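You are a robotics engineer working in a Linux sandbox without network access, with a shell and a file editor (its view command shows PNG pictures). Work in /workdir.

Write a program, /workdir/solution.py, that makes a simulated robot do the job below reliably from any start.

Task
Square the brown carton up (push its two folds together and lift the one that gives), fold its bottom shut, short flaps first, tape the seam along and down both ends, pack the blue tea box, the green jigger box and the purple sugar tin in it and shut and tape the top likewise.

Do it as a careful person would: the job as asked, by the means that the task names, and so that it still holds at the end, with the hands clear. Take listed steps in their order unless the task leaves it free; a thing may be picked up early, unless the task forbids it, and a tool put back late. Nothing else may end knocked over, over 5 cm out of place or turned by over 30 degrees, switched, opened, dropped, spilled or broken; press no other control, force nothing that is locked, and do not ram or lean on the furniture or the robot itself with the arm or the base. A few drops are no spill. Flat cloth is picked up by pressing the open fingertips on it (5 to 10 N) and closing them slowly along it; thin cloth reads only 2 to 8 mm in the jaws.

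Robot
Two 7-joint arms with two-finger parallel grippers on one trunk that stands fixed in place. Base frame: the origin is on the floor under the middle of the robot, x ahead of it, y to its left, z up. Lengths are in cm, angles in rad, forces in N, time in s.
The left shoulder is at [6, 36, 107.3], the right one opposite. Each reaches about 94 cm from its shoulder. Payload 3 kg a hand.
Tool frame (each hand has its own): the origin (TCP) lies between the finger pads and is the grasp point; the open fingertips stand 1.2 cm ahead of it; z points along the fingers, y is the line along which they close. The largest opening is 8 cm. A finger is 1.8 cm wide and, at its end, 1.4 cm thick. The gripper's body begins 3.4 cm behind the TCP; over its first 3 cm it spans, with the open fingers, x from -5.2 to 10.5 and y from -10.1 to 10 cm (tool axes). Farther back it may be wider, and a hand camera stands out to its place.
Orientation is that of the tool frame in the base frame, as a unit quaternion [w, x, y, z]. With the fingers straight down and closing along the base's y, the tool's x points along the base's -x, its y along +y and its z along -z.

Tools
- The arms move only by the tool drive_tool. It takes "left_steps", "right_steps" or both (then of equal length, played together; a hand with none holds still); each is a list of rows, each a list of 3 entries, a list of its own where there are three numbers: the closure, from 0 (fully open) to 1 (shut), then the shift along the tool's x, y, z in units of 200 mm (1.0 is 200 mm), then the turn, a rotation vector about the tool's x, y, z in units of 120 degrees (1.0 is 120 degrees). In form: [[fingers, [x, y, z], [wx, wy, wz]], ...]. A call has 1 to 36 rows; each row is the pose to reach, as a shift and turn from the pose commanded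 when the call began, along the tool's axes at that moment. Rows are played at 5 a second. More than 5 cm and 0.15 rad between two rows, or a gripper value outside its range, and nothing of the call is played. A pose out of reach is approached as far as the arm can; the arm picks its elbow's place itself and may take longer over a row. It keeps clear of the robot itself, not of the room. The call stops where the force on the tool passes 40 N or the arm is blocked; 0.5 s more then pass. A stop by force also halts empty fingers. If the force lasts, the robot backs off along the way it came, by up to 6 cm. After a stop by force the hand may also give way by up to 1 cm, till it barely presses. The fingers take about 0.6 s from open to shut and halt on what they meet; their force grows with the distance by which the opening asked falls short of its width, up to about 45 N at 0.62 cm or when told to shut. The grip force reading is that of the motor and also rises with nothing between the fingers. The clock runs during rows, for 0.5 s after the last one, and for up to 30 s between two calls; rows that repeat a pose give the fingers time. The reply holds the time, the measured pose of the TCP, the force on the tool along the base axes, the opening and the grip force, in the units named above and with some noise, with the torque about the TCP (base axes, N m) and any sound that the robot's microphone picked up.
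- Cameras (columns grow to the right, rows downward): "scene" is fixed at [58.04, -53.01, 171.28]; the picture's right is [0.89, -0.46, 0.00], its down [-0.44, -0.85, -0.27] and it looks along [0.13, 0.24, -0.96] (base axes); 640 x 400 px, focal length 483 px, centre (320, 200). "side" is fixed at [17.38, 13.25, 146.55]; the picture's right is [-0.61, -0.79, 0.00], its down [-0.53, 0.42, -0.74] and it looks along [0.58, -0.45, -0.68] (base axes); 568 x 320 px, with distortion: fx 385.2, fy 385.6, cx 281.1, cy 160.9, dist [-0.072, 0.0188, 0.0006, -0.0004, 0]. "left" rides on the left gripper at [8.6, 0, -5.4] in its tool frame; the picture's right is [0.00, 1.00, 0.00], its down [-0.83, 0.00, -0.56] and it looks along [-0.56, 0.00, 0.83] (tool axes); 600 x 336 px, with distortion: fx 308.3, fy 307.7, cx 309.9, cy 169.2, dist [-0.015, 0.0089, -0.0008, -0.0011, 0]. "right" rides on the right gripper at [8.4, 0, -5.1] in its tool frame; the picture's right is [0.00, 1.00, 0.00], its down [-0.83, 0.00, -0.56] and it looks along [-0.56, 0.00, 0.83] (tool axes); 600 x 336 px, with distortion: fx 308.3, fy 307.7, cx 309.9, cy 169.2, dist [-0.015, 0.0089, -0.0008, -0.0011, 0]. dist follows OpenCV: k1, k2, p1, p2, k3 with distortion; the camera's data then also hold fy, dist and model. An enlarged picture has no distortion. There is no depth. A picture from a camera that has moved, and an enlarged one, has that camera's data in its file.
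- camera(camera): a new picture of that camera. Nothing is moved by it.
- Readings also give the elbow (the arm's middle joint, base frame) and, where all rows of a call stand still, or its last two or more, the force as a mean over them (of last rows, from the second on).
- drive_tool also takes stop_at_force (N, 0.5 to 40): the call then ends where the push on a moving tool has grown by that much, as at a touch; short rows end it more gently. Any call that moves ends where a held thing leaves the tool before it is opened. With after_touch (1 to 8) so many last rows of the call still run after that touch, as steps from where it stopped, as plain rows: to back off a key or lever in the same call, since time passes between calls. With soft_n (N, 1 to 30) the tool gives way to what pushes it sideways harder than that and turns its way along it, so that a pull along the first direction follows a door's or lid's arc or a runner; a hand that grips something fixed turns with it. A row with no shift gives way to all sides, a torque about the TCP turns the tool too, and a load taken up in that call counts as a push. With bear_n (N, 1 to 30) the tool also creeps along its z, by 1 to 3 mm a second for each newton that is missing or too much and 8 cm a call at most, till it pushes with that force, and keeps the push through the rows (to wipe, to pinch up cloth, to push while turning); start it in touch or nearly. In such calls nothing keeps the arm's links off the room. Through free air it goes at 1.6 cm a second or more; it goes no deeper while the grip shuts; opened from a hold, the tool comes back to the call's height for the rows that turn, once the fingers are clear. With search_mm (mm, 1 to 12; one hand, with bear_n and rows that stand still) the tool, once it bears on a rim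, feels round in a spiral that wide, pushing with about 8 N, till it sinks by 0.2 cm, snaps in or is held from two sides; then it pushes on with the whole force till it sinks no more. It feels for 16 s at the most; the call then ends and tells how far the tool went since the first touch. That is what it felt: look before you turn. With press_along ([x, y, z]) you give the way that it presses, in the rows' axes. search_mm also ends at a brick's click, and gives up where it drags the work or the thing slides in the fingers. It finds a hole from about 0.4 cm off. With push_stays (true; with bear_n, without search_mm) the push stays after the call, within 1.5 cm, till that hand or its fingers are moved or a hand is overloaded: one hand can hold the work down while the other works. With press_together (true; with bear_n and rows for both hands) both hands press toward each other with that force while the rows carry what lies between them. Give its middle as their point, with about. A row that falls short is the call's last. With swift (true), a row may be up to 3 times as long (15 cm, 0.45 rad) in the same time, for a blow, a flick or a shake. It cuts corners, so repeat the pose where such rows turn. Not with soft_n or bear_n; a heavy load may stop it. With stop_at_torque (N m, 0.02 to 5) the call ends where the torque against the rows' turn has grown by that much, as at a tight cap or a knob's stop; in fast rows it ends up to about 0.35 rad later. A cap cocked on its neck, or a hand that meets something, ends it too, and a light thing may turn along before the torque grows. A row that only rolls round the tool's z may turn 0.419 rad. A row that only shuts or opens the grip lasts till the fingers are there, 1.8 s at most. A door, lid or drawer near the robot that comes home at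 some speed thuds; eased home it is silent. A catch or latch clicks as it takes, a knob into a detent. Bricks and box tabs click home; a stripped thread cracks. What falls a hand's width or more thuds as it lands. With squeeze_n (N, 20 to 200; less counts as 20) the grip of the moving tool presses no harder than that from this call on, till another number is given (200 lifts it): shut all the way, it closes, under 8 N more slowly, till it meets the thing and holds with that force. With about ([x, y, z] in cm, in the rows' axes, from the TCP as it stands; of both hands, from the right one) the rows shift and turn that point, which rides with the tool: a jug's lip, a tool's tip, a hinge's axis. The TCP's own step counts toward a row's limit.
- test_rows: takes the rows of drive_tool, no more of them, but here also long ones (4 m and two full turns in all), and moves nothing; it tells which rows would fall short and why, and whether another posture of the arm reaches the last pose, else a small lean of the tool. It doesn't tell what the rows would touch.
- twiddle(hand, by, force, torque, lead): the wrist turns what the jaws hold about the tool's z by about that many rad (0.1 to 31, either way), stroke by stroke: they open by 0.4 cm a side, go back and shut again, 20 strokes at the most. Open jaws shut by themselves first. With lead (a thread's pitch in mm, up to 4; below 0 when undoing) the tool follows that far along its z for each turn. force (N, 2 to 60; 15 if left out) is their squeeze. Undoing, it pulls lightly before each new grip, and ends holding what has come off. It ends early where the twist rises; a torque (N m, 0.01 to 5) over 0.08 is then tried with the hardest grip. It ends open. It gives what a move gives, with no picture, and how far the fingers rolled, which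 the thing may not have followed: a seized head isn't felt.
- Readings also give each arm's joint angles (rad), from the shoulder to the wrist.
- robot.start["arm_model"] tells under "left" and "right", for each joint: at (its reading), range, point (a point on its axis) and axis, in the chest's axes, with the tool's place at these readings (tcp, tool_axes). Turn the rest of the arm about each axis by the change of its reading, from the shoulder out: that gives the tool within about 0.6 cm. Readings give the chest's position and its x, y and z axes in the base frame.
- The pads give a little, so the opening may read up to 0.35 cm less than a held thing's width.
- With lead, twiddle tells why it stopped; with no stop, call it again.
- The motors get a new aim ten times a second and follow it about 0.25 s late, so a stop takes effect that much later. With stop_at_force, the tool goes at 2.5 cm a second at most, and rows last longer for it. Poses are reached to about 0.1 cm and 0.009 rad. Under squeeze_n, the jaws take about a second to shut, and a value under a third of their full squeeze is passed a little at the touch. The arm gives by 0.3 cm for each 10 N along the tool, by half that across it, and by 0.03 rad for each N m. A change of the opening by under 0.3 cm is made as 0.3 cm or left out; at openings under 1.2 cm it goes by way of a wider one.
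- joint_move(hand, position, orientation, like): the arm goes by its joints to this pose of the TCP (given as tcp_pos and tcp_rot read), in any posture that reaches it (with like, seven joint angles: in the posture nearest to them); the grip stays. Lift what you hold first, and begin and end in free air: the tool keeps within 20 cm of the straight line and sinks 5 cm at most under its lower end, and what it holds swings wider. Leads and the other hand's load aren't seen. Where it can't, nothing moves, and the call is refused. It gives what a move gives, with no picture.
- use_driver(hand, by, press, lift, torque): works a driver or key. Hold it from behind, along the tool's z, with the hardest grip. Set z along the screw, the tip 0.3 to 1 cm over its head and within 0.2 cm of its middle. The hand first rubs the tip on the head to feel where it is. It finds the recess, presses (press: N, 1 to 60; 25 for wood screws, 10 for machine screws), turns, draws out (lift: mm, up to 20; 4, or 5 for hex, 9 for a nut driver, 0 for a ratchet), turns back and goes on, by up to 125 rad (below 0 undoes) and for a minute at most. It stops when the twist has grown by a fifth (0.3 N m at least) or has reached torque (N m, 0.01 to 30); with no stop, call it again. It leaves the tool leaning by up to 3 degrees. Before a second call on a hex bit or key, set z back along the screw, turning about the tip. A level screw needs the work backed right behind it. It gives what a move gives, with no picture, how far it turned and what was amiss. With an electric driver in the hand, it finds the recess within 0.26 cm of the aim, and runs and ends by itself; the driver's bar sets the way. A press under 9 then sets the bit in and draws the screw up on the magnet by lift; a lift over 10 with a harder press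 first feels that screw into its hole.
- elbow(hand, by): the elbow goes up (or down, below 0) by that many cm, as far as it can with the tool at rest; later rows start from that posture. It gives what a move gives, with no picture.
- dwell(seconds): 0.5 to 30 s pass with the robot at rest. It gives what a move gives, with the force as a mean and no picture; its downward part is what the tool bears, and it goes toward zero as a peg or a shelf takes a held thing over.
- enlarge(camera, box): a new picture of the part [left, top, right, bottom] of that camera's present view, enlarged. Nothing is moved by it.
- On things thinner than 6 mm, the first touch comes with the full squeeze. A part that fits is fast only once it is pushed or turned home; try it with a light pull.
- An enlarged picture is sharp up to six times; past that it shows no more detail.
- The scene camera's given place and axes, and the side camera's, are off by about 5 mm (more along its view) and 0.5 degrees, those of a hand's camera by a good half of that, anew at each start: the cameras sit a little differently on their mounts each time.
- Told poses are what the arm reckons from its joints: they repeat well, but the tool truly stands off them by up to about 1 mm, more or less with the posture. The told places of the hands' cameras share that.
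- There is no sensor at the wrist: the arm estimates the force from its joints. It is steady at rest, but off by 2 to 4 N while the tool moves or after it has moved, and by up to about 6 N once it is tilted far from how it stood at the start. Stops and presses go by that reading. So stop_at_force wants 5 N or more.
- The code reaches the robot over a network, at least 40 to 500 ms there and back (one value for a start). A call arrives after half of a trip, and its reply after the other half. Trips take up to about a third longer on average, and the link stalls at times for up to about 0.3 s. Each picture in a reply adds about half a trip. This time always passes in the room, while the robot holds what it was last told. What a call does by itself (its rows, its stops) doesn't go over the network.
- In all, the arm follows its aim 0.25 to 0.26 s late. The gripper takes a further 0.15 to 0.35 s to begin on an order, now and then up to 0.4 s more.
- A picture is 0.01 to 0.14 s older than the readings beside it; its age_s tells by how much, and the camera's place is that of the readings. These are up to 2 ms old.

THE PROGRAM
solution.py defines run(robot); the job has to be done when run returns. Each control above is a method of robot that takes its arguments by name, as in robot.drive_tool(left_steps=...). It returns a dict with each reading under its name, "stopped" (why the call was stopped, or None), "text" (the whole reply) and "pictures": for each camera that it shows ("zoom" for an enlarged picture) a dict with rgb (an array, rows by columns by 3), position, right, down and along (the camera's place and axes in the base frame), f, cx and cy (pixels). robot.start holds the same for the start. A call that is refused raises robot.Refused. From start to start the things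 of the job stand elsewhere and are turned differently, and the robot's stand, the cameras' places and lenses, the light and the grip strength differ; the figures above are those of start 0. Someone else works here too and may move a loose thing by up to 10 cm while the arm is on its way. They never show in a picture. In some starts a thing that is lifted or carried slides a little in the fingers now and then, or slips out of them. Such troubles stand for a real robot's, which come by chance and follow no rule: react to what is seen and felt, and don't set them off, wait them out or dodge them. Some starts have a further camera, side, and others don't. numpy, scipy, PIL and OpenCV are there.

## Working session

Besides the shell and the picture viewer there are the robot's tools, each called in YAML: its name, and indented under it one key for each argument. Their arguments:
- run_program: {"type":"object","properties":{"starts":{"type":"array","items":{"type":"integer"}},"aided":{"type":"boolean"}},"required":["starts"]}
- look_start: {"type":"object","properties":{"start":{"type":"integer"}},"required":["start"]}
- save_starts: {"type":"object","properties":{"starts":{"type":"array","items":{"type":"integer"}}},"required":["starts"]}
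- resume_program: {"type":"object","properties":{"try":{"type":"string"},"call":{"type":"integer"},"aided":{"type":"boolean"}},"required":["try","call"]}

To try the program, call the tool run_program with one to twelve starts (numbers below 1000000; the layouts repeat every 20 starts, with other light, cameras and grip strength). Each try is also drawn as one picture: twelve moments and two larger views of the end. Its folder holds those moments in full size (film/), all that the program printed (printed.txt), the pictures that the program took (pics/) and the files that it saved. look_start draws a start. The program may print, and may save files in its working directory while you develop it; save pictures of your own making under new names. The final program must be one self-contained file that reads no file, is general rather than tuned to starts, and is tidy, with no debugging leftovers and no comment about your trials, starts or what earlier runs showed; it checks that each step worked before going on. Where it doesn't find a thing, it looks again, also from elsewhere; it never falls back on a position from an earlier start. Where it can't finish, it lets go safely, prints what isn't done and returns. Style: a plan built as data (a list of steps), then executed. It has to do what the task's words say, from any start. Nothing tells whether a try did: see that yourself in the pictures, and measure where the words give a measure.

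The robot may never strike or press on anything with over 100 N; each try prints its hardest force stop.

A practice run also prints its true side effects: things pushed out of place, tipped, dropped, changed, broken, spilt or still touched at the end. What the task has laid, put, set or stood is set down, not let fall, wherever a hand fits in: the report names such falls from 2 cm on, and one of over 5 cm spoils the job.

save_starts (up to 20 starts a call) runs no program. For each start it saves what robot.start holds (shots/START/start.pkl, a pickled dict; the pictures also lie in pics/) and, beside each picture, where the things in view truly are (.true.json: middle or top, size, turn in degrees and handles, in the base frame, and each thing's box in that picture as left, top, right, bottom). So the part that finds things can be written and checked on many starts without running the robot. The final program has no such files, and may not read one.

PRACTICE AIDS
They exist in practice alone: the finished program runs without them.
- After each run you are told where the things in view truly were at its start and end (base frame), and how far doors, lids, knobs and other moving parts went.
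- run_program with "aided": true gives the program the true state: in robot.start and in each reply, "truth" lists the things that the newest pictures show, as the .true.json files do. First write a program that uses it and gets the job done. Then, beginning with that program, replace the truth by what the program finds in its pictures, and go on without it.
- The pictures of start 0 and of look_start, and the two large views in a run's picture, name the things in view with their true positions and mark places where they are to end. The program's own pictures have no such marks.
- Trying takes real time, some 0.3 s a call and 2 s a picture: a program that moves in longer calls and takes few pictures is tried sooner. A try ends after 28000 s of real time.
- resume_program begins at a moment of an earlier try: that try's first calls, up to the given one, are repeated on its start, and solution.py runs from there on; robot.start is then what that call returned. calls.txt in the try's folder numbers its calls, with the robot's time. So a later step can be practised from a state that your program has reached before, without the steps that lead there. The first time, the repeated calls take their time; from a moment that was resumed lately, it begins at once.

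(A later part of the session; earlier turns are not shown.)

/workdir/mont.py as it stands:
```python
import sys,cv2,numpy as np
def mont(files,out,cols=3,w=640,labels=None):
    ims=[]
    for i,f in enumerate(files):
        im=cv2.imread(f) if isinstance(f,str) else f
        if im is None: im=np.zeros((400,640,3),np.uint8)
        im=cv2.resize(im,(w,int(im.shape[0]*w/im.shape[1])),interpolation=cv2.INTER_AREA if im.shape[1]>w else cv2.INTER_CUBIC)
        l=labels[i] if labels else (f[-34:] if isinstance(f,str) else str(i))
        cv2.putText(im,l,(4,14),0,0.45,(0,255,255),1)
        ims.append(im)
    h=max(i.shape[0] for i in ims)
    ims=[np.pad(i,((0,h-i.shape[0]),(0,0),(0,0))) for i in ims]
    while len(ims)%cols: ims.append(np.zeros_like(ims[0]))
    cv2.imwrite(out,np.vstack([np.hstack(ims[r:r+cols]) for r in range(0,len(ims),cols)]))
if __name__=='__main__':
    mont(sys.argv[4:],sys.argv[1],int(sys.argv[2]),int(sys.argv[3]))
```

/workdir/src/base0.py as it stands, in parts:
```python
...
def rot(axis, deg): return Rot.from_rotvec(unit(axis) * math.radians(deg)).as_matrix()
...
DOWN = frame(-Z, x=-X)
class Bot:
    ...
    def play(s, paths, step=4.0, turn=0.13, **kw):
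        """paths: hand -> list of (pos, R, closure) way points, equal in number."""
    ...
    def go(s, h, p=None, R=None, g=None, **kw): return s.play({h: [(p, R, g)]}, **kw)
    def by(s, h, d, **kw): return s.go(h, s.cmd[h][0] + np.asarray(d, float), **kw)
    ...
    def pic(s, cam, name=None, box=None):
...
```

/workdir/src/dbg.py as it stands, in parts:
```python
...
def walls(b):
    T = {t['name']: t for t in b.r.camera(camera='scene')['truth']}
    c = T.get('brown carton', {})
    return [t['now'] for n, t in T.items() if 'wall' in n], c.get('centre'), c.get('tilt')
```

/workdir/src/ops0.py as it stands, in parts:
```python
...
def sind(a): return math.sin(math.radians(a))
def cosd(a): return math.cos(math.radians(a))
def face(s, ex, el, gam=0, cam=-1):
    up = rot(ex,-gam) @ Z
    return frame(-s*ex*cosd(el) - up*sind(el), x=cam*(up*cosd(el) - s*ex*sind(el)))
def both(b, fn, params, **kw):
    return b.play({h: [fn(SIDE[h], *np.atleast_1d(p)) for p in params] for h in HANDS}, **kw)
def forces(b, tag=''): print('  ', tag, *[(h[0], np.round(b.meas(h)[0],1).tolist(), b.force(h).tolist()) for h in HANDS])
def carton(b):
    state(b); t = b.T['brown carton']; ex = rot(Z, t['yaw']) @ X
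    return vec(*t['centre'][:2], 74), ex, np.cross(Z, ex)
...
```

run_program:
  starts: [13]
  aided: true

```text
start 13: the program crashed; ended at 44 s after 25 calls; force stops 0; side effects: kit carton right is still touched; kit carton left is still touched; picture: runs/026_start13/film.png
truly, at the start (base frame, cm): brown carton middle [68.8, -19.4, 74.2], turned -73.0 degrees; blue tea box middle [85.7, -0.5, 76.1], turned 37.0 degrees; brown carton inside top [64.5, -20.7, 80.8], turned -73.0 degrees; green jigger box middle [73.2, 10.2, 76.1], turned -4.0 degrees; purple sugar tin middle [87.5, 18.5, 76.0], turned -33.0 degrees; brown carton left bottom flap middle [60.2, -18.8, 74.8], turned to 0.0 degrees (shut 90.0, open 0.0); brown carton front bottom flap middle [60.7, -21.8, 74.2], turned to 0.0 degrees (shut 90.0, open 0.0); brown carton back bottom flap middle [64.5, -34.2, 75.0], turned to 0.0 degrees (shut 90.0, open 0.0); brown carton left wall middle [67.9, -16.5, 74.8], turned to 2.0 degrees (shut 90.0, open 0.0); brown carton back wall middle [72.5, -31.8, 75.0], turned to 178.0 degrees (shut 90.0, open 0.0); brown carton left top flap middle [75.5, -14.2, 74.8], turned to 0.0 degrees (shut 90.0, open 0.0); brown carton front top flap middle [76.8, -16.9, 74.2], turned to 0.0 degrees (shut 90.0, open 0.0); brown carton back top flap middle [80.6, -29.4, 75.0], turned to 0.0 degrees (shut 90.0, open 0.0)
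truly, at the end (base frame, cm): brown carton middle [68.3, -19.0, 75.6], turned -73.0 degrees; blue tea box middle [85.7, -0.5, 76.1], turned 37.0 degrees; green jigger box middle [73.2, 10.2, 76.1], turned -4.0 degrees; purple sugar tin middle [87.5, 18.5, 76.0], turned -33.0 degrees; brown carton right wall middle [71.5, -29.4, 83.6], turned to 68.8 degrees (shut 90.0, open 0.0); brown carton left wall middle [65.9, -11.1, 80.8], turned to 68.8 degrees (shut 90.0, open 0.0); brown carton right top flap middle [79.1, -27.1, 83.6], turned to -0.0 degrees (shut 90.0, open 0.0); brown carton right bottom flap middle [63.9, -31.8, 83.6], turned to -0.0 degrees (shut 90.0, open 0.0); brown carton left top flap middle [73.5, -8.8, 80.8], turned to 0.0 degrees (shut 90.0, open 0.0); brown carton left bottom flap middle [58.2, -13.5, 80.8], turned to 0.0 degrees (shut 90.0, open 0.0); brown carton back wall middle [69.1, -21.6, 88.7], turned to 111.2 degrees (shut 90.0, open 0.0); brown carton back top flap middle [77.1, -19.1, 88.7], turned to 0.0 degrees (shut 90.0, open 0.0); brown carton back bottom flap middle [61.1, -24.0, 88.7], turned to 0.0 degrees (shut 90.0, open 0.0); brown carton front top flap middle [76.3, -16.5, 75.6], turned to 0.0 degrees (shut 90.0, open 0.0); brown carton front bottom flap middle [60.3, -21.5, 75.6], turned to 0.0 degrees (shut 90.0, open 0.0); teal tape gun middle [80.0, -60.1, 76.9], turned 10.0 degrees
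truly, parts that move: brown carton left bottom flap turns from 90 (shut) to 0 (open) degrees: 0 at the start, 0 to 0 on the way, 0 at the end; brown carton front bottom flap turns from 90 (shut) to 0 (open) degrees: 0 at the start, 0 to 0 on the way, 0 at the end; brown carton back bottom flap turns from 90 (shut) to 0 (open) degrees: 0 at the start, 0 to 0 on the way, 0 at the end; brown carton left wall turns from 90 (shut) to 0 (open) degrees: 2 at the start, 2 to 135 on the way, 68.8 at the end; brown carton back wall turns from 90 (shut) to 0 (open) degrees: 178 at the start, 45 to 178 on the way, 111.2 at the end; brown carton left top flap turns from 90 (shut) to 0 (open) degrees: 0 at the start, 0 to 0 on the way, 0 at the end; brown carton front top flap turns from 90 (shut) to 0 (open) degrees: 0 at the start, 0 to 0 on the way, 0 at the end; brown carton back top flap turns from 90 (shut) to 0 (open) degrees: 0 at the start, 0 to 0 on the way, 0 at the end
==  t=0 bb=0 fb=0 lb=0 bt=0 ft=0 lt=0 bw=178 lw=2 | carton [68.8, -19.4, 74.2] -73.0 0 
12 F 20.2 ([14.6, 165.5], [68.8, -19.7, 74.2], 0)
30 F 6.6 ([20.7, 159.3], [68.5, -19.4, 75.5], 1)
136 F 9.3 ([135.0, 45.0], [69.9, -23.4, 81.6], 52)
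down F 1.9 ([102.5, 77.5], [69.0, -21.2, 74.9], 4)
==  t=36 bb=0 fb=0 lb=0 rb=-0 bt=0 ft=-0 lt=0 rt=-0 bw=99 lw=81 rw=81 | carton [69.0, -21.0, 74.2] -73.0 0 
   (45, 8, -0.5, 0.5) ('l', [65.8, -10.5, 82.9], [0.5, 5.0, 1.5]) ('r', [72.3, -31.6, 82.9], [-2.0, -1.8, -0.7])
    ('l', [65.8, -10.5, 85.9], [0.2, 2.4, 0.6]) ('r', [72.2, -31.4, 85.9], [-1.2, -0.2, 0.7])
Traceback (most recent call last):
  File "solution.py", line 225, in run
    for k in range(5): print(b.r.camera(camera='scene')['clock'], walls(b))
                             ~~~~~~~~~~~~~~~~~~~~~~~~~~^^^^^^^^^
KeyError: 'clock'
```

```bash
cd /workdir; ls; ls src runs; cat mk
```

```text
mk
mont.py
pics
runs
shots
solution.py
src
start0
tools.py
v
runs:
002_start4
003_start4
004_start4
005_start7
006_start7
007_start7
008_start7
009_start7
010_start4
011_start4
011_start7
011_start8
012_start4
013_start4
014_start4
015_start7
016_start7
017_start1
017_start13
017_start16
017_start18
018_start7
019_start0
020_start7
021_start7
022_start7
023_start7
024_start7
025_start7
026_start13

src:
base0.py
dbg.py
e1.py
e10.py
e11.py
e12.py
e2.py
e3.py
e4.py
e5.py
e6.py
e7.py
e8.py
e9.py
gun0.py
kin0.py
ops0.py
#!/bin/sh
cd /workdir; cat src/base0.py src/kin0.py src/dbg.py src/gun0.py src/ops0.py src/$1.py > solution.py
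```

```bash
cd /workdir; cat src/base0.py src/kin0.py src/dbg.py src/gun0.py src/ops0.py; cat tools.py
```

```text
import math, json, time
import numpy as np
import cv2
from scipy.spatial.transform import Rotation as Rot

def vec(*a): return np.array(a, float)
def unit(v):
    v = np.asarray(v, float); return v / np.linalg.norm(v)
def rot(axis, deg): return Rot.from_rotvec(unit(axis) * math.radians(deg)).as_matrix()
X, Y, Z = np.eye(3)
def frame(z, x=None, y=None):
    z = unit(z)
    if x is not None:
        x = unit(np.asarray(x, float) - z * np.dot(x, z)); y = np.cross(z, x)
    else:
        y = unit(np.asarray(y, float) - z * np.dot(y, z)); x = np.cross(y, z)
    return np.column_stack([x, y, z])
def qmat(q): return Rot.from_quat([q[1], q[2], q[3], q[0]]).as_matrix()
def matq(R):
    q = Rot.from_matrix(R).as_quat(); return [float(q[3]), float(q[0]), float(q[1]), float(q[2])]
def rv(R): return Rot.from_matrix(R).as_rotvec()
HANDS = ('left', 'right')
DOWN = frame(-Z, x=-X)

class Bot:
    def __init__(s, robot):
        s.r = robot; s.last = robot.start; s.cmd = {}; s.grip = {}
        for h in HANDS:
            s.cmd[h] = s.meas(h); s.grip[h] = 0.0
        s.verbose = True
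    def meas(s, h): return np.array(s.last[h + '_tcp_pos'], float), qmat(s.last[h + '_tcp_rot'])
    def force(s, h): return np.array(s.last[h + '_force'], float)
    def width(s, h): return s.last[h + '_width']
    def show(s, tag='', hands=HANDS):
        L = s.last
        print(tag, 't=%.1f' % L['clock'], 'STOP' if L['stopped'] else '', L.get('sound', ''))
        for h in hands:
            print('    ', h[0], L[h + '_tcp_pos'], 'err', np.round(s.meas(h)[0] - s.cmd[h][0], 2), 'F', L[h + '_force'], 'T', L[h + '_torque'], 'w', L[h + '_width'], L[h + '_gripper_force'])
    def play(s, paths, step=4.0, turn=0.13, **kw):
        """paths: hand -> list of (pos, R, closure) way points, equal in number."""
        n = len(next(iter(paths.values()))); rows = {h: [] for h in paths}
        prev = {h: (s.cmd[h][0], s.cmd[h][1], s.grip[h]) for h in paths}
        for i in range(n):
            k = 1; cur = {}
            for h in paths:
                w = list(paths[h][i]) + [None] * 2
                cur[h] = tuple(prev[h][j] if w[j] is None else w[j] for j in range(3))
                k = max(k, math.ceil(np.linalg.norm(cur[h][0] - prev[h][0]) / step), math.ceil(np.linalg.norm(rv(prev[h][1].T @ cur[h][1])) / turn))
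            for h in paths:
                p0, R0, _ = prev[h]; p1, R1, g = cur[h]; w = rv(R0.T @ R1)
                for j in range(1, k + 1):
                    rows[h].append((p0 + (np.asarray(p1, float) - p0) * j / k, R0 @ Rot.from_rotvec(w * j / k).as_matrix(), g))
                prev[h] = cur[h]
        N = len(next(iter(rows.values())))
        for a in range(0, N, 36):
            args = {}
            for h in rows:
                p0, R0 = s.cmd[h]
                args[h + '_steps'] = [[float(g), (R0.T @ (p - p0) / 20).tolist(), (rv(R0.T @ R) / (2 * math.pi / 3)).tolist()] for p, R, g in rows[h][a:a + 36]]
            s.last = s.r.drive_tool(**args, **kw)
            for h in rows:
                p, R, g = rows[h][a:a + 36][-1]; s.grip[h] = g
                pm, Rm = s.meas(h)
                off = np.linalg.norm(pm - p) > 2.0 or np.linalg.norm(rv(Rm.T @ R)) > 0.1
                if s.last['stopped'] or 'bear_n' in kw or 'soft_n' in kw or off:
                    if off and not s.last['stopped']: print('  OFF', h, np.round(pm - p, 2), np.round(rv(Rm.T @ R), 2), s.last['text'][:300])
                    s.cmd[h] = (pm, Rm)
                else: s.cmd[h] = (p, R)
            if s.last['stopped']:
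                print('  stopped:', s.last['stopped'][:110]); return False
        return True
    def go(s, h, p=None, R=None, g=None, **kw): return s.play({h: [(p, R, g)]}, **kw)
    def by(s, h, d, **kw): return s.go(h, s.cmd[h][0] + np.asarray(d, float), **kw)
    def jaws(s, h, g, n=4, **kw): return s.play({h: [(None, None, g)] * n}, **kw)
    def jmove(s, h, p, R, like=None):
        kw = {} if like is None else {'like': [float(a) for a in like]}
        s.last = s.r.joint_move(hand=h, position=[float(a) for a in p], orientation=matq(R), **kw)
        s.cmd[h] = s.meas(h)
    def pic(s, cam, name=None, box=None):
        r = s.r.camera(camera=cam) if box is None else s.r.enlarge(camera=cam, box=[int(b) for b in box])
        p = r['pictures'][cam if box is None else 'zoom']
        if name:
            cv2.imwrite(name + '.png', p['rgb'][..., ::-1])
            json.dump({k: np.asarray(v).tolist() for k, v in p.items() if k != 'rgb'}, open(name + '.json', 'w'))
        s.truth = {t['name']: t for t in r.get('truth', [])}
        return p

def project(cam, P):
    d = np.atleast_2d(P) - cam['position']
    z = d @ cam['along']; x = d @ cam['right'] / z; y = d @ cam['down'] / z
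    if 'dist' in cam:
        k1, k2, p1, p2, k3 = cam['dist']; r2 = x * x + y * y; f = 1 + r2 * (k1 + r2 * (k2 + r2 * k3))
        x, y = x * f + 2 * p1 * x * y + p2 * (r2 + 2 * x * x), y * f + p1 * (r2 + 2 * y * y) + 2 * p2 * x * y
    return np.column_stack([cam['cx'] + cam['f'] * x, cam['cy'] + cam.get('fy', cam['f']) * y])
def rays(cam, uv):
    uv = np.atleast_2d(np.asarray(uv, float))
    x = (uv[:, 0] - cam['cx']) / cam['f']; y = (uv[:, 1] - cam['cy']) / cam.get('fy', cam['f'])
    if 'dist' in cam:
        x, y = cv2.undistortPoints(np.column_stack([x, y]).reshape(-1, 1, 2), np.eye(3), np.asarray(cam['dist'], float)).reshape(-1, 2).T
    return x[:, None] * cam['right'] + y[:, None] * cam['down'] + cam['along']
def on_plane(cam, uv, z):
    d = rays(cam, uv); return cam['position'] + d * ((z - cam['position'][2]) / d[:, 2])[:, None]
CAM_P = vec(8.5, 0, -5.3); CAM_A = vec(-0.5625, 0, 0.8268)
def look_pose(target, dist, R):
    """TCP position that puts the target on the hand camera's axis."""
    return np.asarray(target, float) - R @ (CAM_P + dist * CAM_A)
class Arm:
    """Joint model of one arm."""
    def __init__(s, model, chest):
        s.q0 = np.array(model['at']); s.lo, s.hi = np.array(model['range']).T
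        s.pt = np.array(model['point']) + chest; s.ax = np.array(model['axis']); s.ax /= np.linalg.norm(s.ax, axis=1)[:, None]
        s.tcp = np.array(model['tcp']) + chest
        u, _, vt = np.linalg.svd(np.array(model['tool_axes']).T); s.R0 = u @ vt
        s.K = np.array([[[0, -a[2], a[1]], [a[2], 0, -a[0]], [-a[1], a[0], 0]] for a in s.ax]); s.K2 = s.K @ s.K
    def fk(s, q):
        d = q - s.q0; E = np.eye(3) + np.sin(d)[:, None, None] * s.K + (1 - np.cos(d))[:, None, None] * s.K2
        R = np.eye(3); t = np.zeros(3); P = np.empty((7, 3)); A = np.empty((7, 3))
        for i in range(7):
            P[i] = R @ s.pt[i] + t; A[i] = R @ s.ax[i]
            R = R @ E[i]; t = P[i] - R @ s.pt[i]
        return R @ s.tcp + t, R @ s.R0, P, A
    def ik(s, p, R, q, n=60, margin=0.05, centre=0.0):
        q = np.array(q, float); lo, hi = s.lo + margin, s.hi - margin; mid = (lo + hi) / 2
        for it in range(n):
            pc, Rc, P, A = s.fk(q)
            e = np.r_[(p - pc) / 30, rv(R @ Rc.T)]
            if np.linalg.norm(e) < 1e-3 and (not centre or it > n * 0.6): break
            J = np.vstack([(np.cross(A, pc - P) / 30).T, A.T])
            free = np.ones(7)
            for _ in range(2):
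                Jf = J * free; Ji = Jf.T @ np.linalg.inv(Jf @ Jf.T + 2e-3 * np.eye(6))
                dq = Ji @ e
                if centre and it < n * 0.6:
                    u = (q - mid) / (hi - lo) * 2
                    dq += (np.eye(7) - Ji @ Jf) @ (-centre * u ** 5 * free)
                blocked = ((q <= lo) & (dq < 0)) | ((q >= hi) & (dq > 0))
                if not blocked.any(): break
                free[blocked] = 0
            q = np.clip(q + dq * min(1, 0.4 / max(1e-9, np.abs(dq).max())), lo, hi)
        pc, Rc, _, _ = s.fk(q)
        return q, np.linalg.norm(p - pc) + 30 * np.linalg.norm(rv(R @ Rc.T))
def state(b, tag=''):
    T = {}
    for cam in ('scene', 'side'):
        b.pic(cam, tag + '_' + cam if tag else None); T.update(b.truth)
    b.T = T
    ab = lambda n: ''.join(w[0] for w in n[13:].split() if w != 'flap')
    print('==', tag, 't=%.0f' % b.last['clock'], ' '.join('%s=%.0f' % (ab(n), t['now']) for n, t in sorted(T.items(), key=lambda a: ab(a[0])[::-1]) if 'now' in t), end=' ')
    for n, t in T.items():
        if n == 'brown carton' or (n == 'teal tape gun' and t['tilt']): print('|', n[6:], t['centre'], t['yaw'], t['tilt'], end=' ')
        elif not any(w in n for w in ('carton', 'box', 'tin', 'leaflet', 'gun')): print('|', t, end=' ')
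    print()
    return T
def zoom(b, cam, P, half, name):
    c = b.pic(cam); u = project(c, P)[0]; r = half * c['f'] / np.dot(P - c['position'], c['along'])
    H, Wd = c['rgb'].shape[:2]; r = max(r, Wd / 12)
    return b.pic(cam, name, [max(0, u[0] - r), max(0, u[1] - r * H / Wd), min(Wd, u[0] + r), min(H, u[1] + r * H / Wd)])
def walls(b):
    T = {t['name']: t for t in b.r.camera(camera='scene')['truth']}
    c = T.get('brown carton', {})
    return [t['now'] for n, t in T.items() if 'wall' in n], c.get('centre'), c.get('tilt')
GRASP = vec(-5, -1.75, 0)
ROLLER = vec(14.15, -4.9, 0); BLADE = vec(13.0, -2.3, 0)
G2T = np.diag([-1., 1, -1])
def gun_pose(P, travel, lean, up=Z):
    """TCP pose with the roller's axis at P; handle leaning toward the travel by lean degrees."""
    w = np.cross(-up, -travel)
    Rg = rot(np.cross(up, travel), lean) @ np.column_stack([-up, -travel, w])
    return P + Rg @ (GRASP - ROLLER), Rg @ G2T
def take_gun(b, G, yaw):
    u = rot(Z,yaw) @ X; v = np.cross(Z,u)
    p = G + GRASP[0]*u + GRASP[1]*v; R = frame(-Z, x=-u)
    b.play({'right': [(p+Z*15, R, .3), (p+Z*4,), (p,)]})
    b.jaws('right', 1, 6)
SIDE = {'left': -1, 'right': 1}
def sind(a): return math.sin(math.radians(a))
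def cosd(a): return math.cos(math.radians(a))
def face(s, ex, el, gam=0, cam=-1):
    up = rot(ex,-gam) @ Z
    return frame(-s*ex*cosd(el) - up*sind(el), x=cam*(up*cosd(el) - s*ex*sind(el)))
def both(b, fn, params, **kw):
    return b.play({h: [fn(SIDE[h], *np.atleast_1d(p)) for p in params] for h in HANDS}, **kw)
def forces(b, tag=''): print('  ', tag, *[(h[0], np.round(b.meas(h)[0],1).tolist(), b.force(h).tolist()) for h in HANDS])
def carton(b):
    state(b); t = b.T['brown carton']; ex = rot(Z, t['yaw']) @ X
    return vec(*t['centre'][:2], 74), ex, np.cross(Z, ex)
def square(b, c, ex, ey):
    def W(x,y,z): return c + x*ex + y*ey + z*Z
    def finger(s, x, z, tilt=0, gap=0, up=.3):
        R = rot(ey, s*tilt) @ frame(-Z, x=s*ex); return W(x,0,z) - R @ vec(-.9-gap,0,1.24-up), R
    F = lambda: (b.force('right') - b.force('left')) @ ex / 2
    def pose(th, roll, pre, tl, tr, lift=0):
        t, r = math.radians(th), math.radians(roll); gap = .35*min(1, th/50)
        A = (9.5 - 19*math.cos(r), .35+19*math.sin(r)); C = (9.5+13*math.cos(t-r), .35+13*math.sin(t-r))
        return finger(-1, A[0]+pre, A[1]+lift, tl, gap, np.interp(th,[15,50],[.27,.8])), finger(1, C[0]-pre, C[1]+lift, tr, gap, np.interp(th,[15,50],[.65,.8]))
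    def sweep(P, tag='', **kw):
        b.play({'left':[p[0] for p in P], 'right':[p[1] for p in P]}, **kw)
        if tag: print(tag, 'F %.1f' % F(), walls(b))
    b.grip = {'left': .35, 'right': .35}
    sweep([pose(2,0,-.7,0,0,15), pose(2,0,-.7,0,0,1)]); sweep([pose(2,0,-.7,0,0)], step=.3)
    P = 1.2
    for k in range(3):
        sweep([pose(2,0,P,0,0)], step=.3)
        if k < 2: P += (33 - F()) * .04
    def level(th): t = math.radians(th); return math.degrees(math.atan2(13*math.sin(t), 19+13*math.cos(t)))
    def roll(th): return level(th)*np.interp(th,[12,50],[0,1]) + np.interp(th,[100,148],[0,15])
    def nom(th): return pose(th, roll(th), np.interp(th,[6,15,30,45],[P,.9,.3,0]), np.interp(th,[30,110,148],[0,28,39]), np.interp(th,[30,110],[0,10]))
    sweep([nom(a) for a in range(3,13)], '12'); sweep([nom(a) for a in range(14,31,2)], '30')
    sweep([nom(a) for a in range(33,133,3)] + [nom(134), nom(136)], '136')
    sweep([nom(a) for a in range(132,119,-4)])
    sweep([pose(120-24*k, roll(120)+(6-roll(120))*k, 0, 31+9*min(1,2*k)-5*max(0,2*k-1), 10) for k in np.linspace(.1,1,10)], 'down')
    b.play({'left': [(b.cmd['left'][0]-ex*4,)], 'right': [(b.cmd['right'][0]+ex*2,), ]}, step=.4)
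    b.play({'left': [(b.cmd['left'][0]-ex*4+Z*20,)], 'right': [(b.cmd['right'][0]+ex*4+Z*10,), ]})
import sys,json,glob,os
exec(open('/workdir/src/base0.py').read()); exec(open('/workdir/src/kin0.py').read())
from mont import mont
def load(name):
    name=name[:-4] if name.endswith('.png') else name
    c={k:(np.array(v) if isinstance(v,list) else v) for k,v in json.load(open(name+'.json')).items()}
    c['rgb']=cv2.imread(name+'.png')[...,::-1].copy(); return c
def ortho(c,o,u,v,ur,vr,s=30,grid=2,gain=1.0):
    U,V=np.meshgrid(np.arange(ur[0],ur[1],1/s),np.arange(vr[1],vr[0],-1/s))
    P=o+U.reshape(-1,1)*u+V.reshape(-1,1)*v
    uv=project(c,P).reshape(*U.shape,2).astype(np.float32)
    im=cv2.remap(c['rgb'],uv[...,0]-.5,uv[...,1]-.5,cv2.INTER_CUBIC)[...,::-1]
    im=np.clip(im*float(gain),0,255).astype(np.uint8).copy(); ov=im.copy()
    if grid:
        for a in np.arange(math.ceil(ur[0]/grid)*grid,ur[1],grid):
            x=int(round((a-ur[0])*s)); cv2.line(ov,(x,0),(x,9999),(255,255,0),1); cv2.putText(im,'%g'%a,(x+1,im.shape[0]-3),0,.4,(0,0,255));cv2.putText(ov,'%g'%a,(x+1,im.shape[0]-3),0,.4,(0,0,255))
        for a in np.arange(math.ceil(vr[0]/grid)*grid,vr[1],grid):
            y=int(round((vr[1]-a)*s)); cv2.line(ov,(0,y),(9999,y),(255,255,0),1); cv2.putText(im,'%g'%a,(1,y-2),0,.4,(0,0,255));cv2.putText(ov,'%g'%a,(1,y-2),0,.4,(0,0,255))
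    return cv2.addWeighted(im,.7,ov,.3,0)
def lastrun(k=0): return sorted(glob.glob('/workdir/runs/*'),key=lambda d:int(os.path.basename(d).split('_')[0]))[-1-k]
import pickle
S0=pickle.load(open('/workdir/shots/4/start.pkl','rb'))
ARM={h:Arm(S0['arm_model'][h],np.array(S0['chest position'])) for h in HANDS}
def follow(h,poses,q=None,show=True):
    A=ARM[h]; q=A.q0.copy() if q is None else q; p0,R0,_,_=A.fk(q)
    for p1,R1 in poses:
        w=rv(R0.T@R1); k=max(1,math.ceil(np.linalg.norm(p1-p0)/4),math.ceil(np.linalg.norm(w)/.13)); worst=0; mm=9
        for j in range(1,k+1):
            q,e=A.ik(p0+(p1-p0)*j/k,R0@Rot.from_rotvec(w*j/k).as_matrix(),q,n=20,centre=.05); worst=max(worst,e); mm=min(mm,np.minimum(q-A.lo,A.hi-q).min())
        if show: print(np.round(p1,1),'err %.2f margin %.2f'%(worst,mm),np.round(q,2),'wrist',np.round(A.fk(q)[2][4],0))
        p0,R0=p1,R1
    return q
```

View /workdir/start0/pics/000_scene.png

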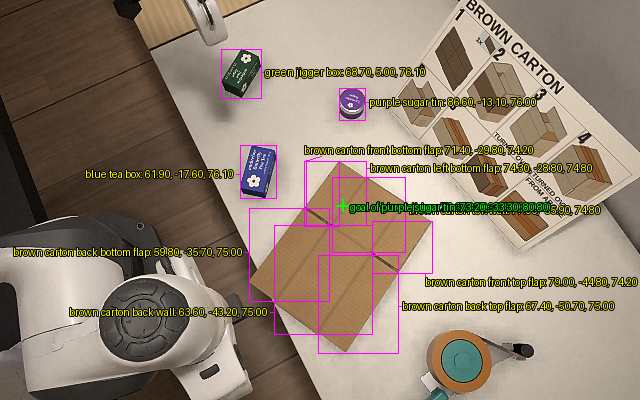

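```bash
cd /workdir; cat src/e12.py; ls runs/022_start7 runs/022_start7/pics runs/022_start7/film; cat runs/022_start7/calls.txt | tail -30; cat shots/7/pics/*scene*.true.json | head -c 3500
```

```text
def run(robot):
    b = Bot(robot)
    square(b, *carton(b)); c, ex, ey = carton(b)
    def grip(s, gap, z, el, gam, y=0):
        R = face(s, ex, el, gam); up = rot(ex,-gam) @ Z
        return c + Z*z + y*ey + s*ex*(9.85+gap+1.24*cosd(el)+.9*abs(sind(el))) + up*1.24*sind(el), R
    b.grip = {'left': .5, 'right': .5}
    both(b, grip, [(5,22,70,0), (2,10,45,0)])
    for el, z, g, cl in ((45,8,-.5,.5),):
        both(b, grip, [(1,z,el,0)]*3); both(b, grip, [(g,z,el,0)], step=.4); forces(b,(el,z,g,cl))
        both(b, grip, [(g,z+3,el,0)], step=1); forces(b)
        for k in range(5): print(b.r.camera(camera='scene')['clock'], walls(b))
        both(b, grip, [(g,z,el,0)], step=.4); both(b, grip, [(1,z,el,0)], step=.5)
    both(b, grip, [(5,22,70,0)]); c, ex, ey = carton(b)
    b.go('right', c+Z*17+ex*3, DOWN, .5); b.go('right', c+Z*15.4+ex*3); b.by('right', -Z*1, step=.1, stop_at_force=6); b.by('right', -Z*.25); forces(b); print(walls(b))
    b.by('right', ey*2, step=.4); forces(b); print(walls(b)); b.by('right', Z*5)
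runs/022_start7:
a_scene.json
a_scene.png
a_side.json
a_side.png
b_scene.json
b_scene.png
b_side.json
b_side.png
calls.txt
film
film.png
pics
printed.txt
solution.py

runs/022_start7/film:
00_0s.png
01_6s.png
02_14s.png
03_17s.png
04_23s.png
05_24s.png
06_29s.png
07_29s.png
08_32s.png
09_35s.png
10_41s.png
11_41s.png

runs/022_start7/pics:
000_left.json
000_left.png
000_right.json
000_right.png
000_scene.json
000_scene.png
000_side.json
000_side.png
007_scene.json
007_scene.png
009_scene.json
009_scene.png
011_scene.json
011_scene.png
014_scene.json
014_scene.png
016_scene.json
016_scene.png
018_scene.json
018_scene.png
019_scene.json
019_scene.png
020_side.json
020_side.png
022_scene.json
022_scene.png
024_scene.json
024_scene.png
026_scene.json
026_scene.png
028_scene.json
028_scene.png
029_side.json
029_side.png
1 4.4 s drive_tool
2 6.0 s drive_tool
3 8.1 s drive_tool
4 9.3 s drive_tool
5 10.2 s drive_tool
6 10.5 s camera
7 13.4 s drive_tool
8 13.6 s camera
9 16.3 s drive_tool
10 16.5 s camera
11 23.4 s drive_tool
12 23.7 s camera
13 25.7 s drive_tool
14 26.1 s camera
15 28.4 s drive_tool
16 28.6 s camera
17 29.0 s camera
18 29.4 s camera
19 31.7 s drive_tool
20 31.9 s camera
21 34.9 s drive_tool
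22 35.2 s camera
23 38.1 s drive_tool
24 38.3 s camera
25 40.4 s drive_tool
26 40.8 s camera
27 41.1 s camera
{"time_s": 0.0, "things": [{"name": "brown carton", "centre": [65.2, -26.4, 74.2], "size": [19.0, 10.1, 0.4], "yaw": -83.0, "tilt": 0, "foot_top_z": [74.0, 74.3]}, {"name": "blue tea box", "centre": [75.6, -5.8, 76.1], "size": [9.5, 5.0, 4.2], "yaw": 95.0, "tilt": 0, "foot_top_z": [74.0, 78.2], "box": [270, 156, 304, 195]}, {"name": "brown carton inside", "top": [60.8, -27.0, 80.8], "size": [17.8, 11.8], "yaw": -83.0}, {"name": "green jigger box", "centre": [76.8, 15.2, 76.1], "size": [9.0, 4.4, 4.2], "yaw": 19.0, "tilt": 0, "foot_top_z": [74.0, 78.2], "box": [239, 103, 271, 138]}, {"name": "purple sugar tin", "centre": [66.3, 5.7, 76.0], "size": [5.6, 5.6, 4.0], "yaw": 93.0, "tilt": 0, "foot_top_z": [74.0, 78.0], "box": [228, 149, 250, 172]}, {"name": "brown carton left bottom flap", "centre": [56.9, -24.5, 74.8], "handles": [[54.7, -26.9, 74.9]], "moves": "turns", "axis": [0.13, -0.99, 0.03], "pivot": [60.2, -24.1, 74.8], "now": 0.0, "shut_open": [90.0, 0.0], "box": [244, 241, 287, 292]}, {"name": "brown carton front bottom flap", "centre": [56.9, -27.5, 74.2], "handles": [[54.1, -24.8, 74.2]], "moves": "turns", "axis": [-0.13, 0.99, 0.0], "pivot": [60.2, -27.1, 74.2], "now": 0.0, "shut_open": [90.0, 0.0], "box": [250, 271, 287, 305]}, {"name": "brown carton back bottom flap", "centre": [58.6, -40.4, 75.0], "handles": [[56.5, -43.8, 75.0]], "moves": "turns", "axis": [0.13, -0.99, 0.0], "pivot": [61.9, -40.0, 75.0], "now": 0.0, "shut_open": [90.0, 0.0], "box": [267, 279, 333, 354]}, {"name": "brown carton left wall", "centre": [64.8, -23.4, 74.8], "moves": "turns", "axis": [-0.99, -0.13, 0.0], "pivot": [65.7, -29.9, 74.8], "now": 2.0, "shut_open": [90.0, 0.0], "box":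 [258, 219, 315, 276]}, {"name": "brown carton right bottom flap", "centre": [59.4, -43.3, 74.4], "handles": [[56.7, -41.6, 74.3]], "moves": "turns", "axis": [-0.13, 0.99, -0.03], "pivot": [62.7, -42.9, 74.4], "now": -0.0, "shut_open": [90.0, 0.0]}, {"name": "brown carton back wall", "centre": [66.9, -39.3, 75.0], "moves": "turns", "axis": [-0.99, -0.13, 0.0], "pivot": [68.1, -48.7, 74.8], "now": 178.0, "shut_open": [90.0, 0.0], "box": [286, 253, 365, 337]}, {"name": "brown carton right wall", "centre": [67.3, -42.3, 74.4], "moves": "turns", "axis": [-0.99, -0.13, 0.0], "pivot": [66.5, -35.9, 74.3], "now": 2.0, "shut_open": [90.0, 0.0]}, {"name": "brown carton left top flap", "centre": [72.8, -22.4, 74.8], "handles": [[75.2, -22.1, 74.8]], "moves": "turns", "axis": [-0.13, 0.99, -0.03], "pivot": [69.5, -22.8, 74.8], "now": 0.0, "shut_open": [90.0, 0.0], "box": [286, 206, 333, 253]}, {"name": "brown carton front top flap", "centre": [73.5, -25.3, 74.2], "handles": [[76.0, -25.0, 74.2]], "moves": "turns", "axis": [0.13, -0.99, 0.0], "pivot": [70.3, -25.8, 74.2], "now": 0.0, "shut_open": [90.0, 0.0], "box": [305, 205, 335, 253]}, {"name": "brown carton back top flap", "centre": [75.2, -38.2, 75.0], "handles": [[77.7, -37.9, 75.0]], "moves": "turns", "axis": [-0.13, 0.99, 0.0], "pivot": [71.9, -38.7, 75.0], "now": 0.0, "shut_open": [90.0, 0.0], "box": [318, 239, 383, 308]}]}
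```

```bash
cd /workdir; ls v | head -80; python3 mont.py v/m.png 2 640 runs/022_start7/pics/028_scene.png runs/022_start7/pics/029_side.png runs/022_start7/film/11_41s.png runs/022_start7/film/06_29s.png
```

```text
a.png
b.png
```

View /workdir/v/m.png

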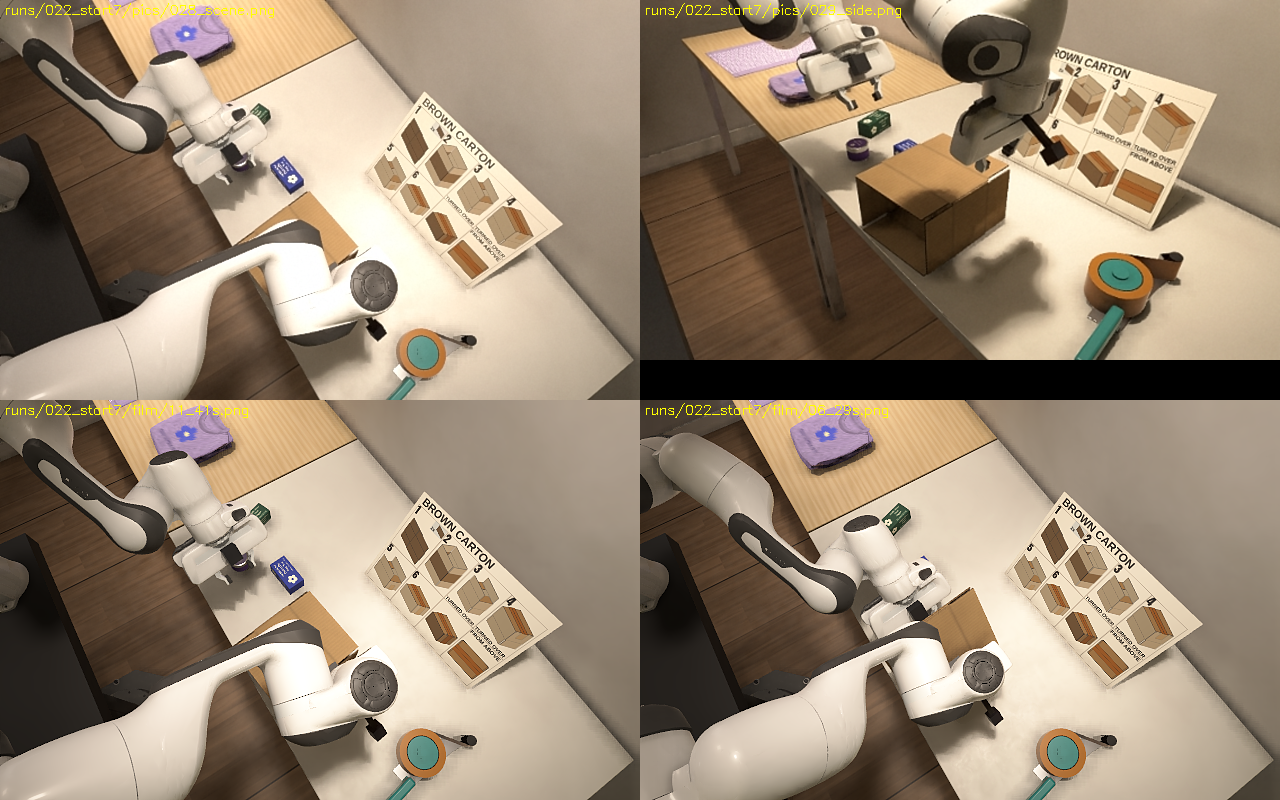

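```bash
cd /workdir; cat > src/e13.py <<'EOF'
def run(robot):
    b = Bot(robot); b.grip = {'left': .35, 'right': .35}
    c, ex, ey = carton(b)
    b.play({'left': [(c+Z*25-ex*22, DOWN, .5)], 'right': [(c+Z*25+ex*10, DOWN, .5)]})
    # top drag
    b.go('right', c+Z*17+ex*8, DOWN, .5); b.go('right', c+Z*15.4+ex*8); forces(b); b.by('right', -Z*1, step=.1, stop_at_force=6); forces(b); b.by('right', -Z*.2); forces(b); print(walls(b))
    b.by('right', ey*1, step=.2); forces(b); print(walls(b)); b.by('right', -ey*1, step=.2); forces(b); print(walls(b)); b.by('right', Z*10)
    c, ex, ey = carton(b)
    def grip(s, gap, z, el, gam, y=0):
        R = face(s, ex, el, gam); up = rot(ex,-gam) @ Z
        return c + Z*z + y*ey + s*ex*(9.85+gap+1.24*cosd(el)+.9*abs(sind(el))) + up*1.24*sind(el), R
    both(b, grip, [(5,22,70,0), (2,10,45,0)])
    for el, z, g, cl in ((45,8,-.4,.5),):
        both(b, grip, [(1,z,el,0)]*3); forces(b,'free'); both(b, grip, [(g,z,el,0)], step=.2); forces(b,(el,z,g,cl)); print(walls(b))
        b.pic('side','sq')
        both(b, grip, [(g,z+2,el,0)], step=1); forces(b)
        for k in range(5): print(walls(b))
        b.pic('side','sq2')
        both(b, grip, [(g,z,el,0)], step=.4); forces(b); both(b, grip, [(1,z,el,0)], step=.5)
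    both(b, grip, [(5,22,70,0)]); c, ex, ey = carton(b)
EOF
./mk e13
```

```text
(no output)
```

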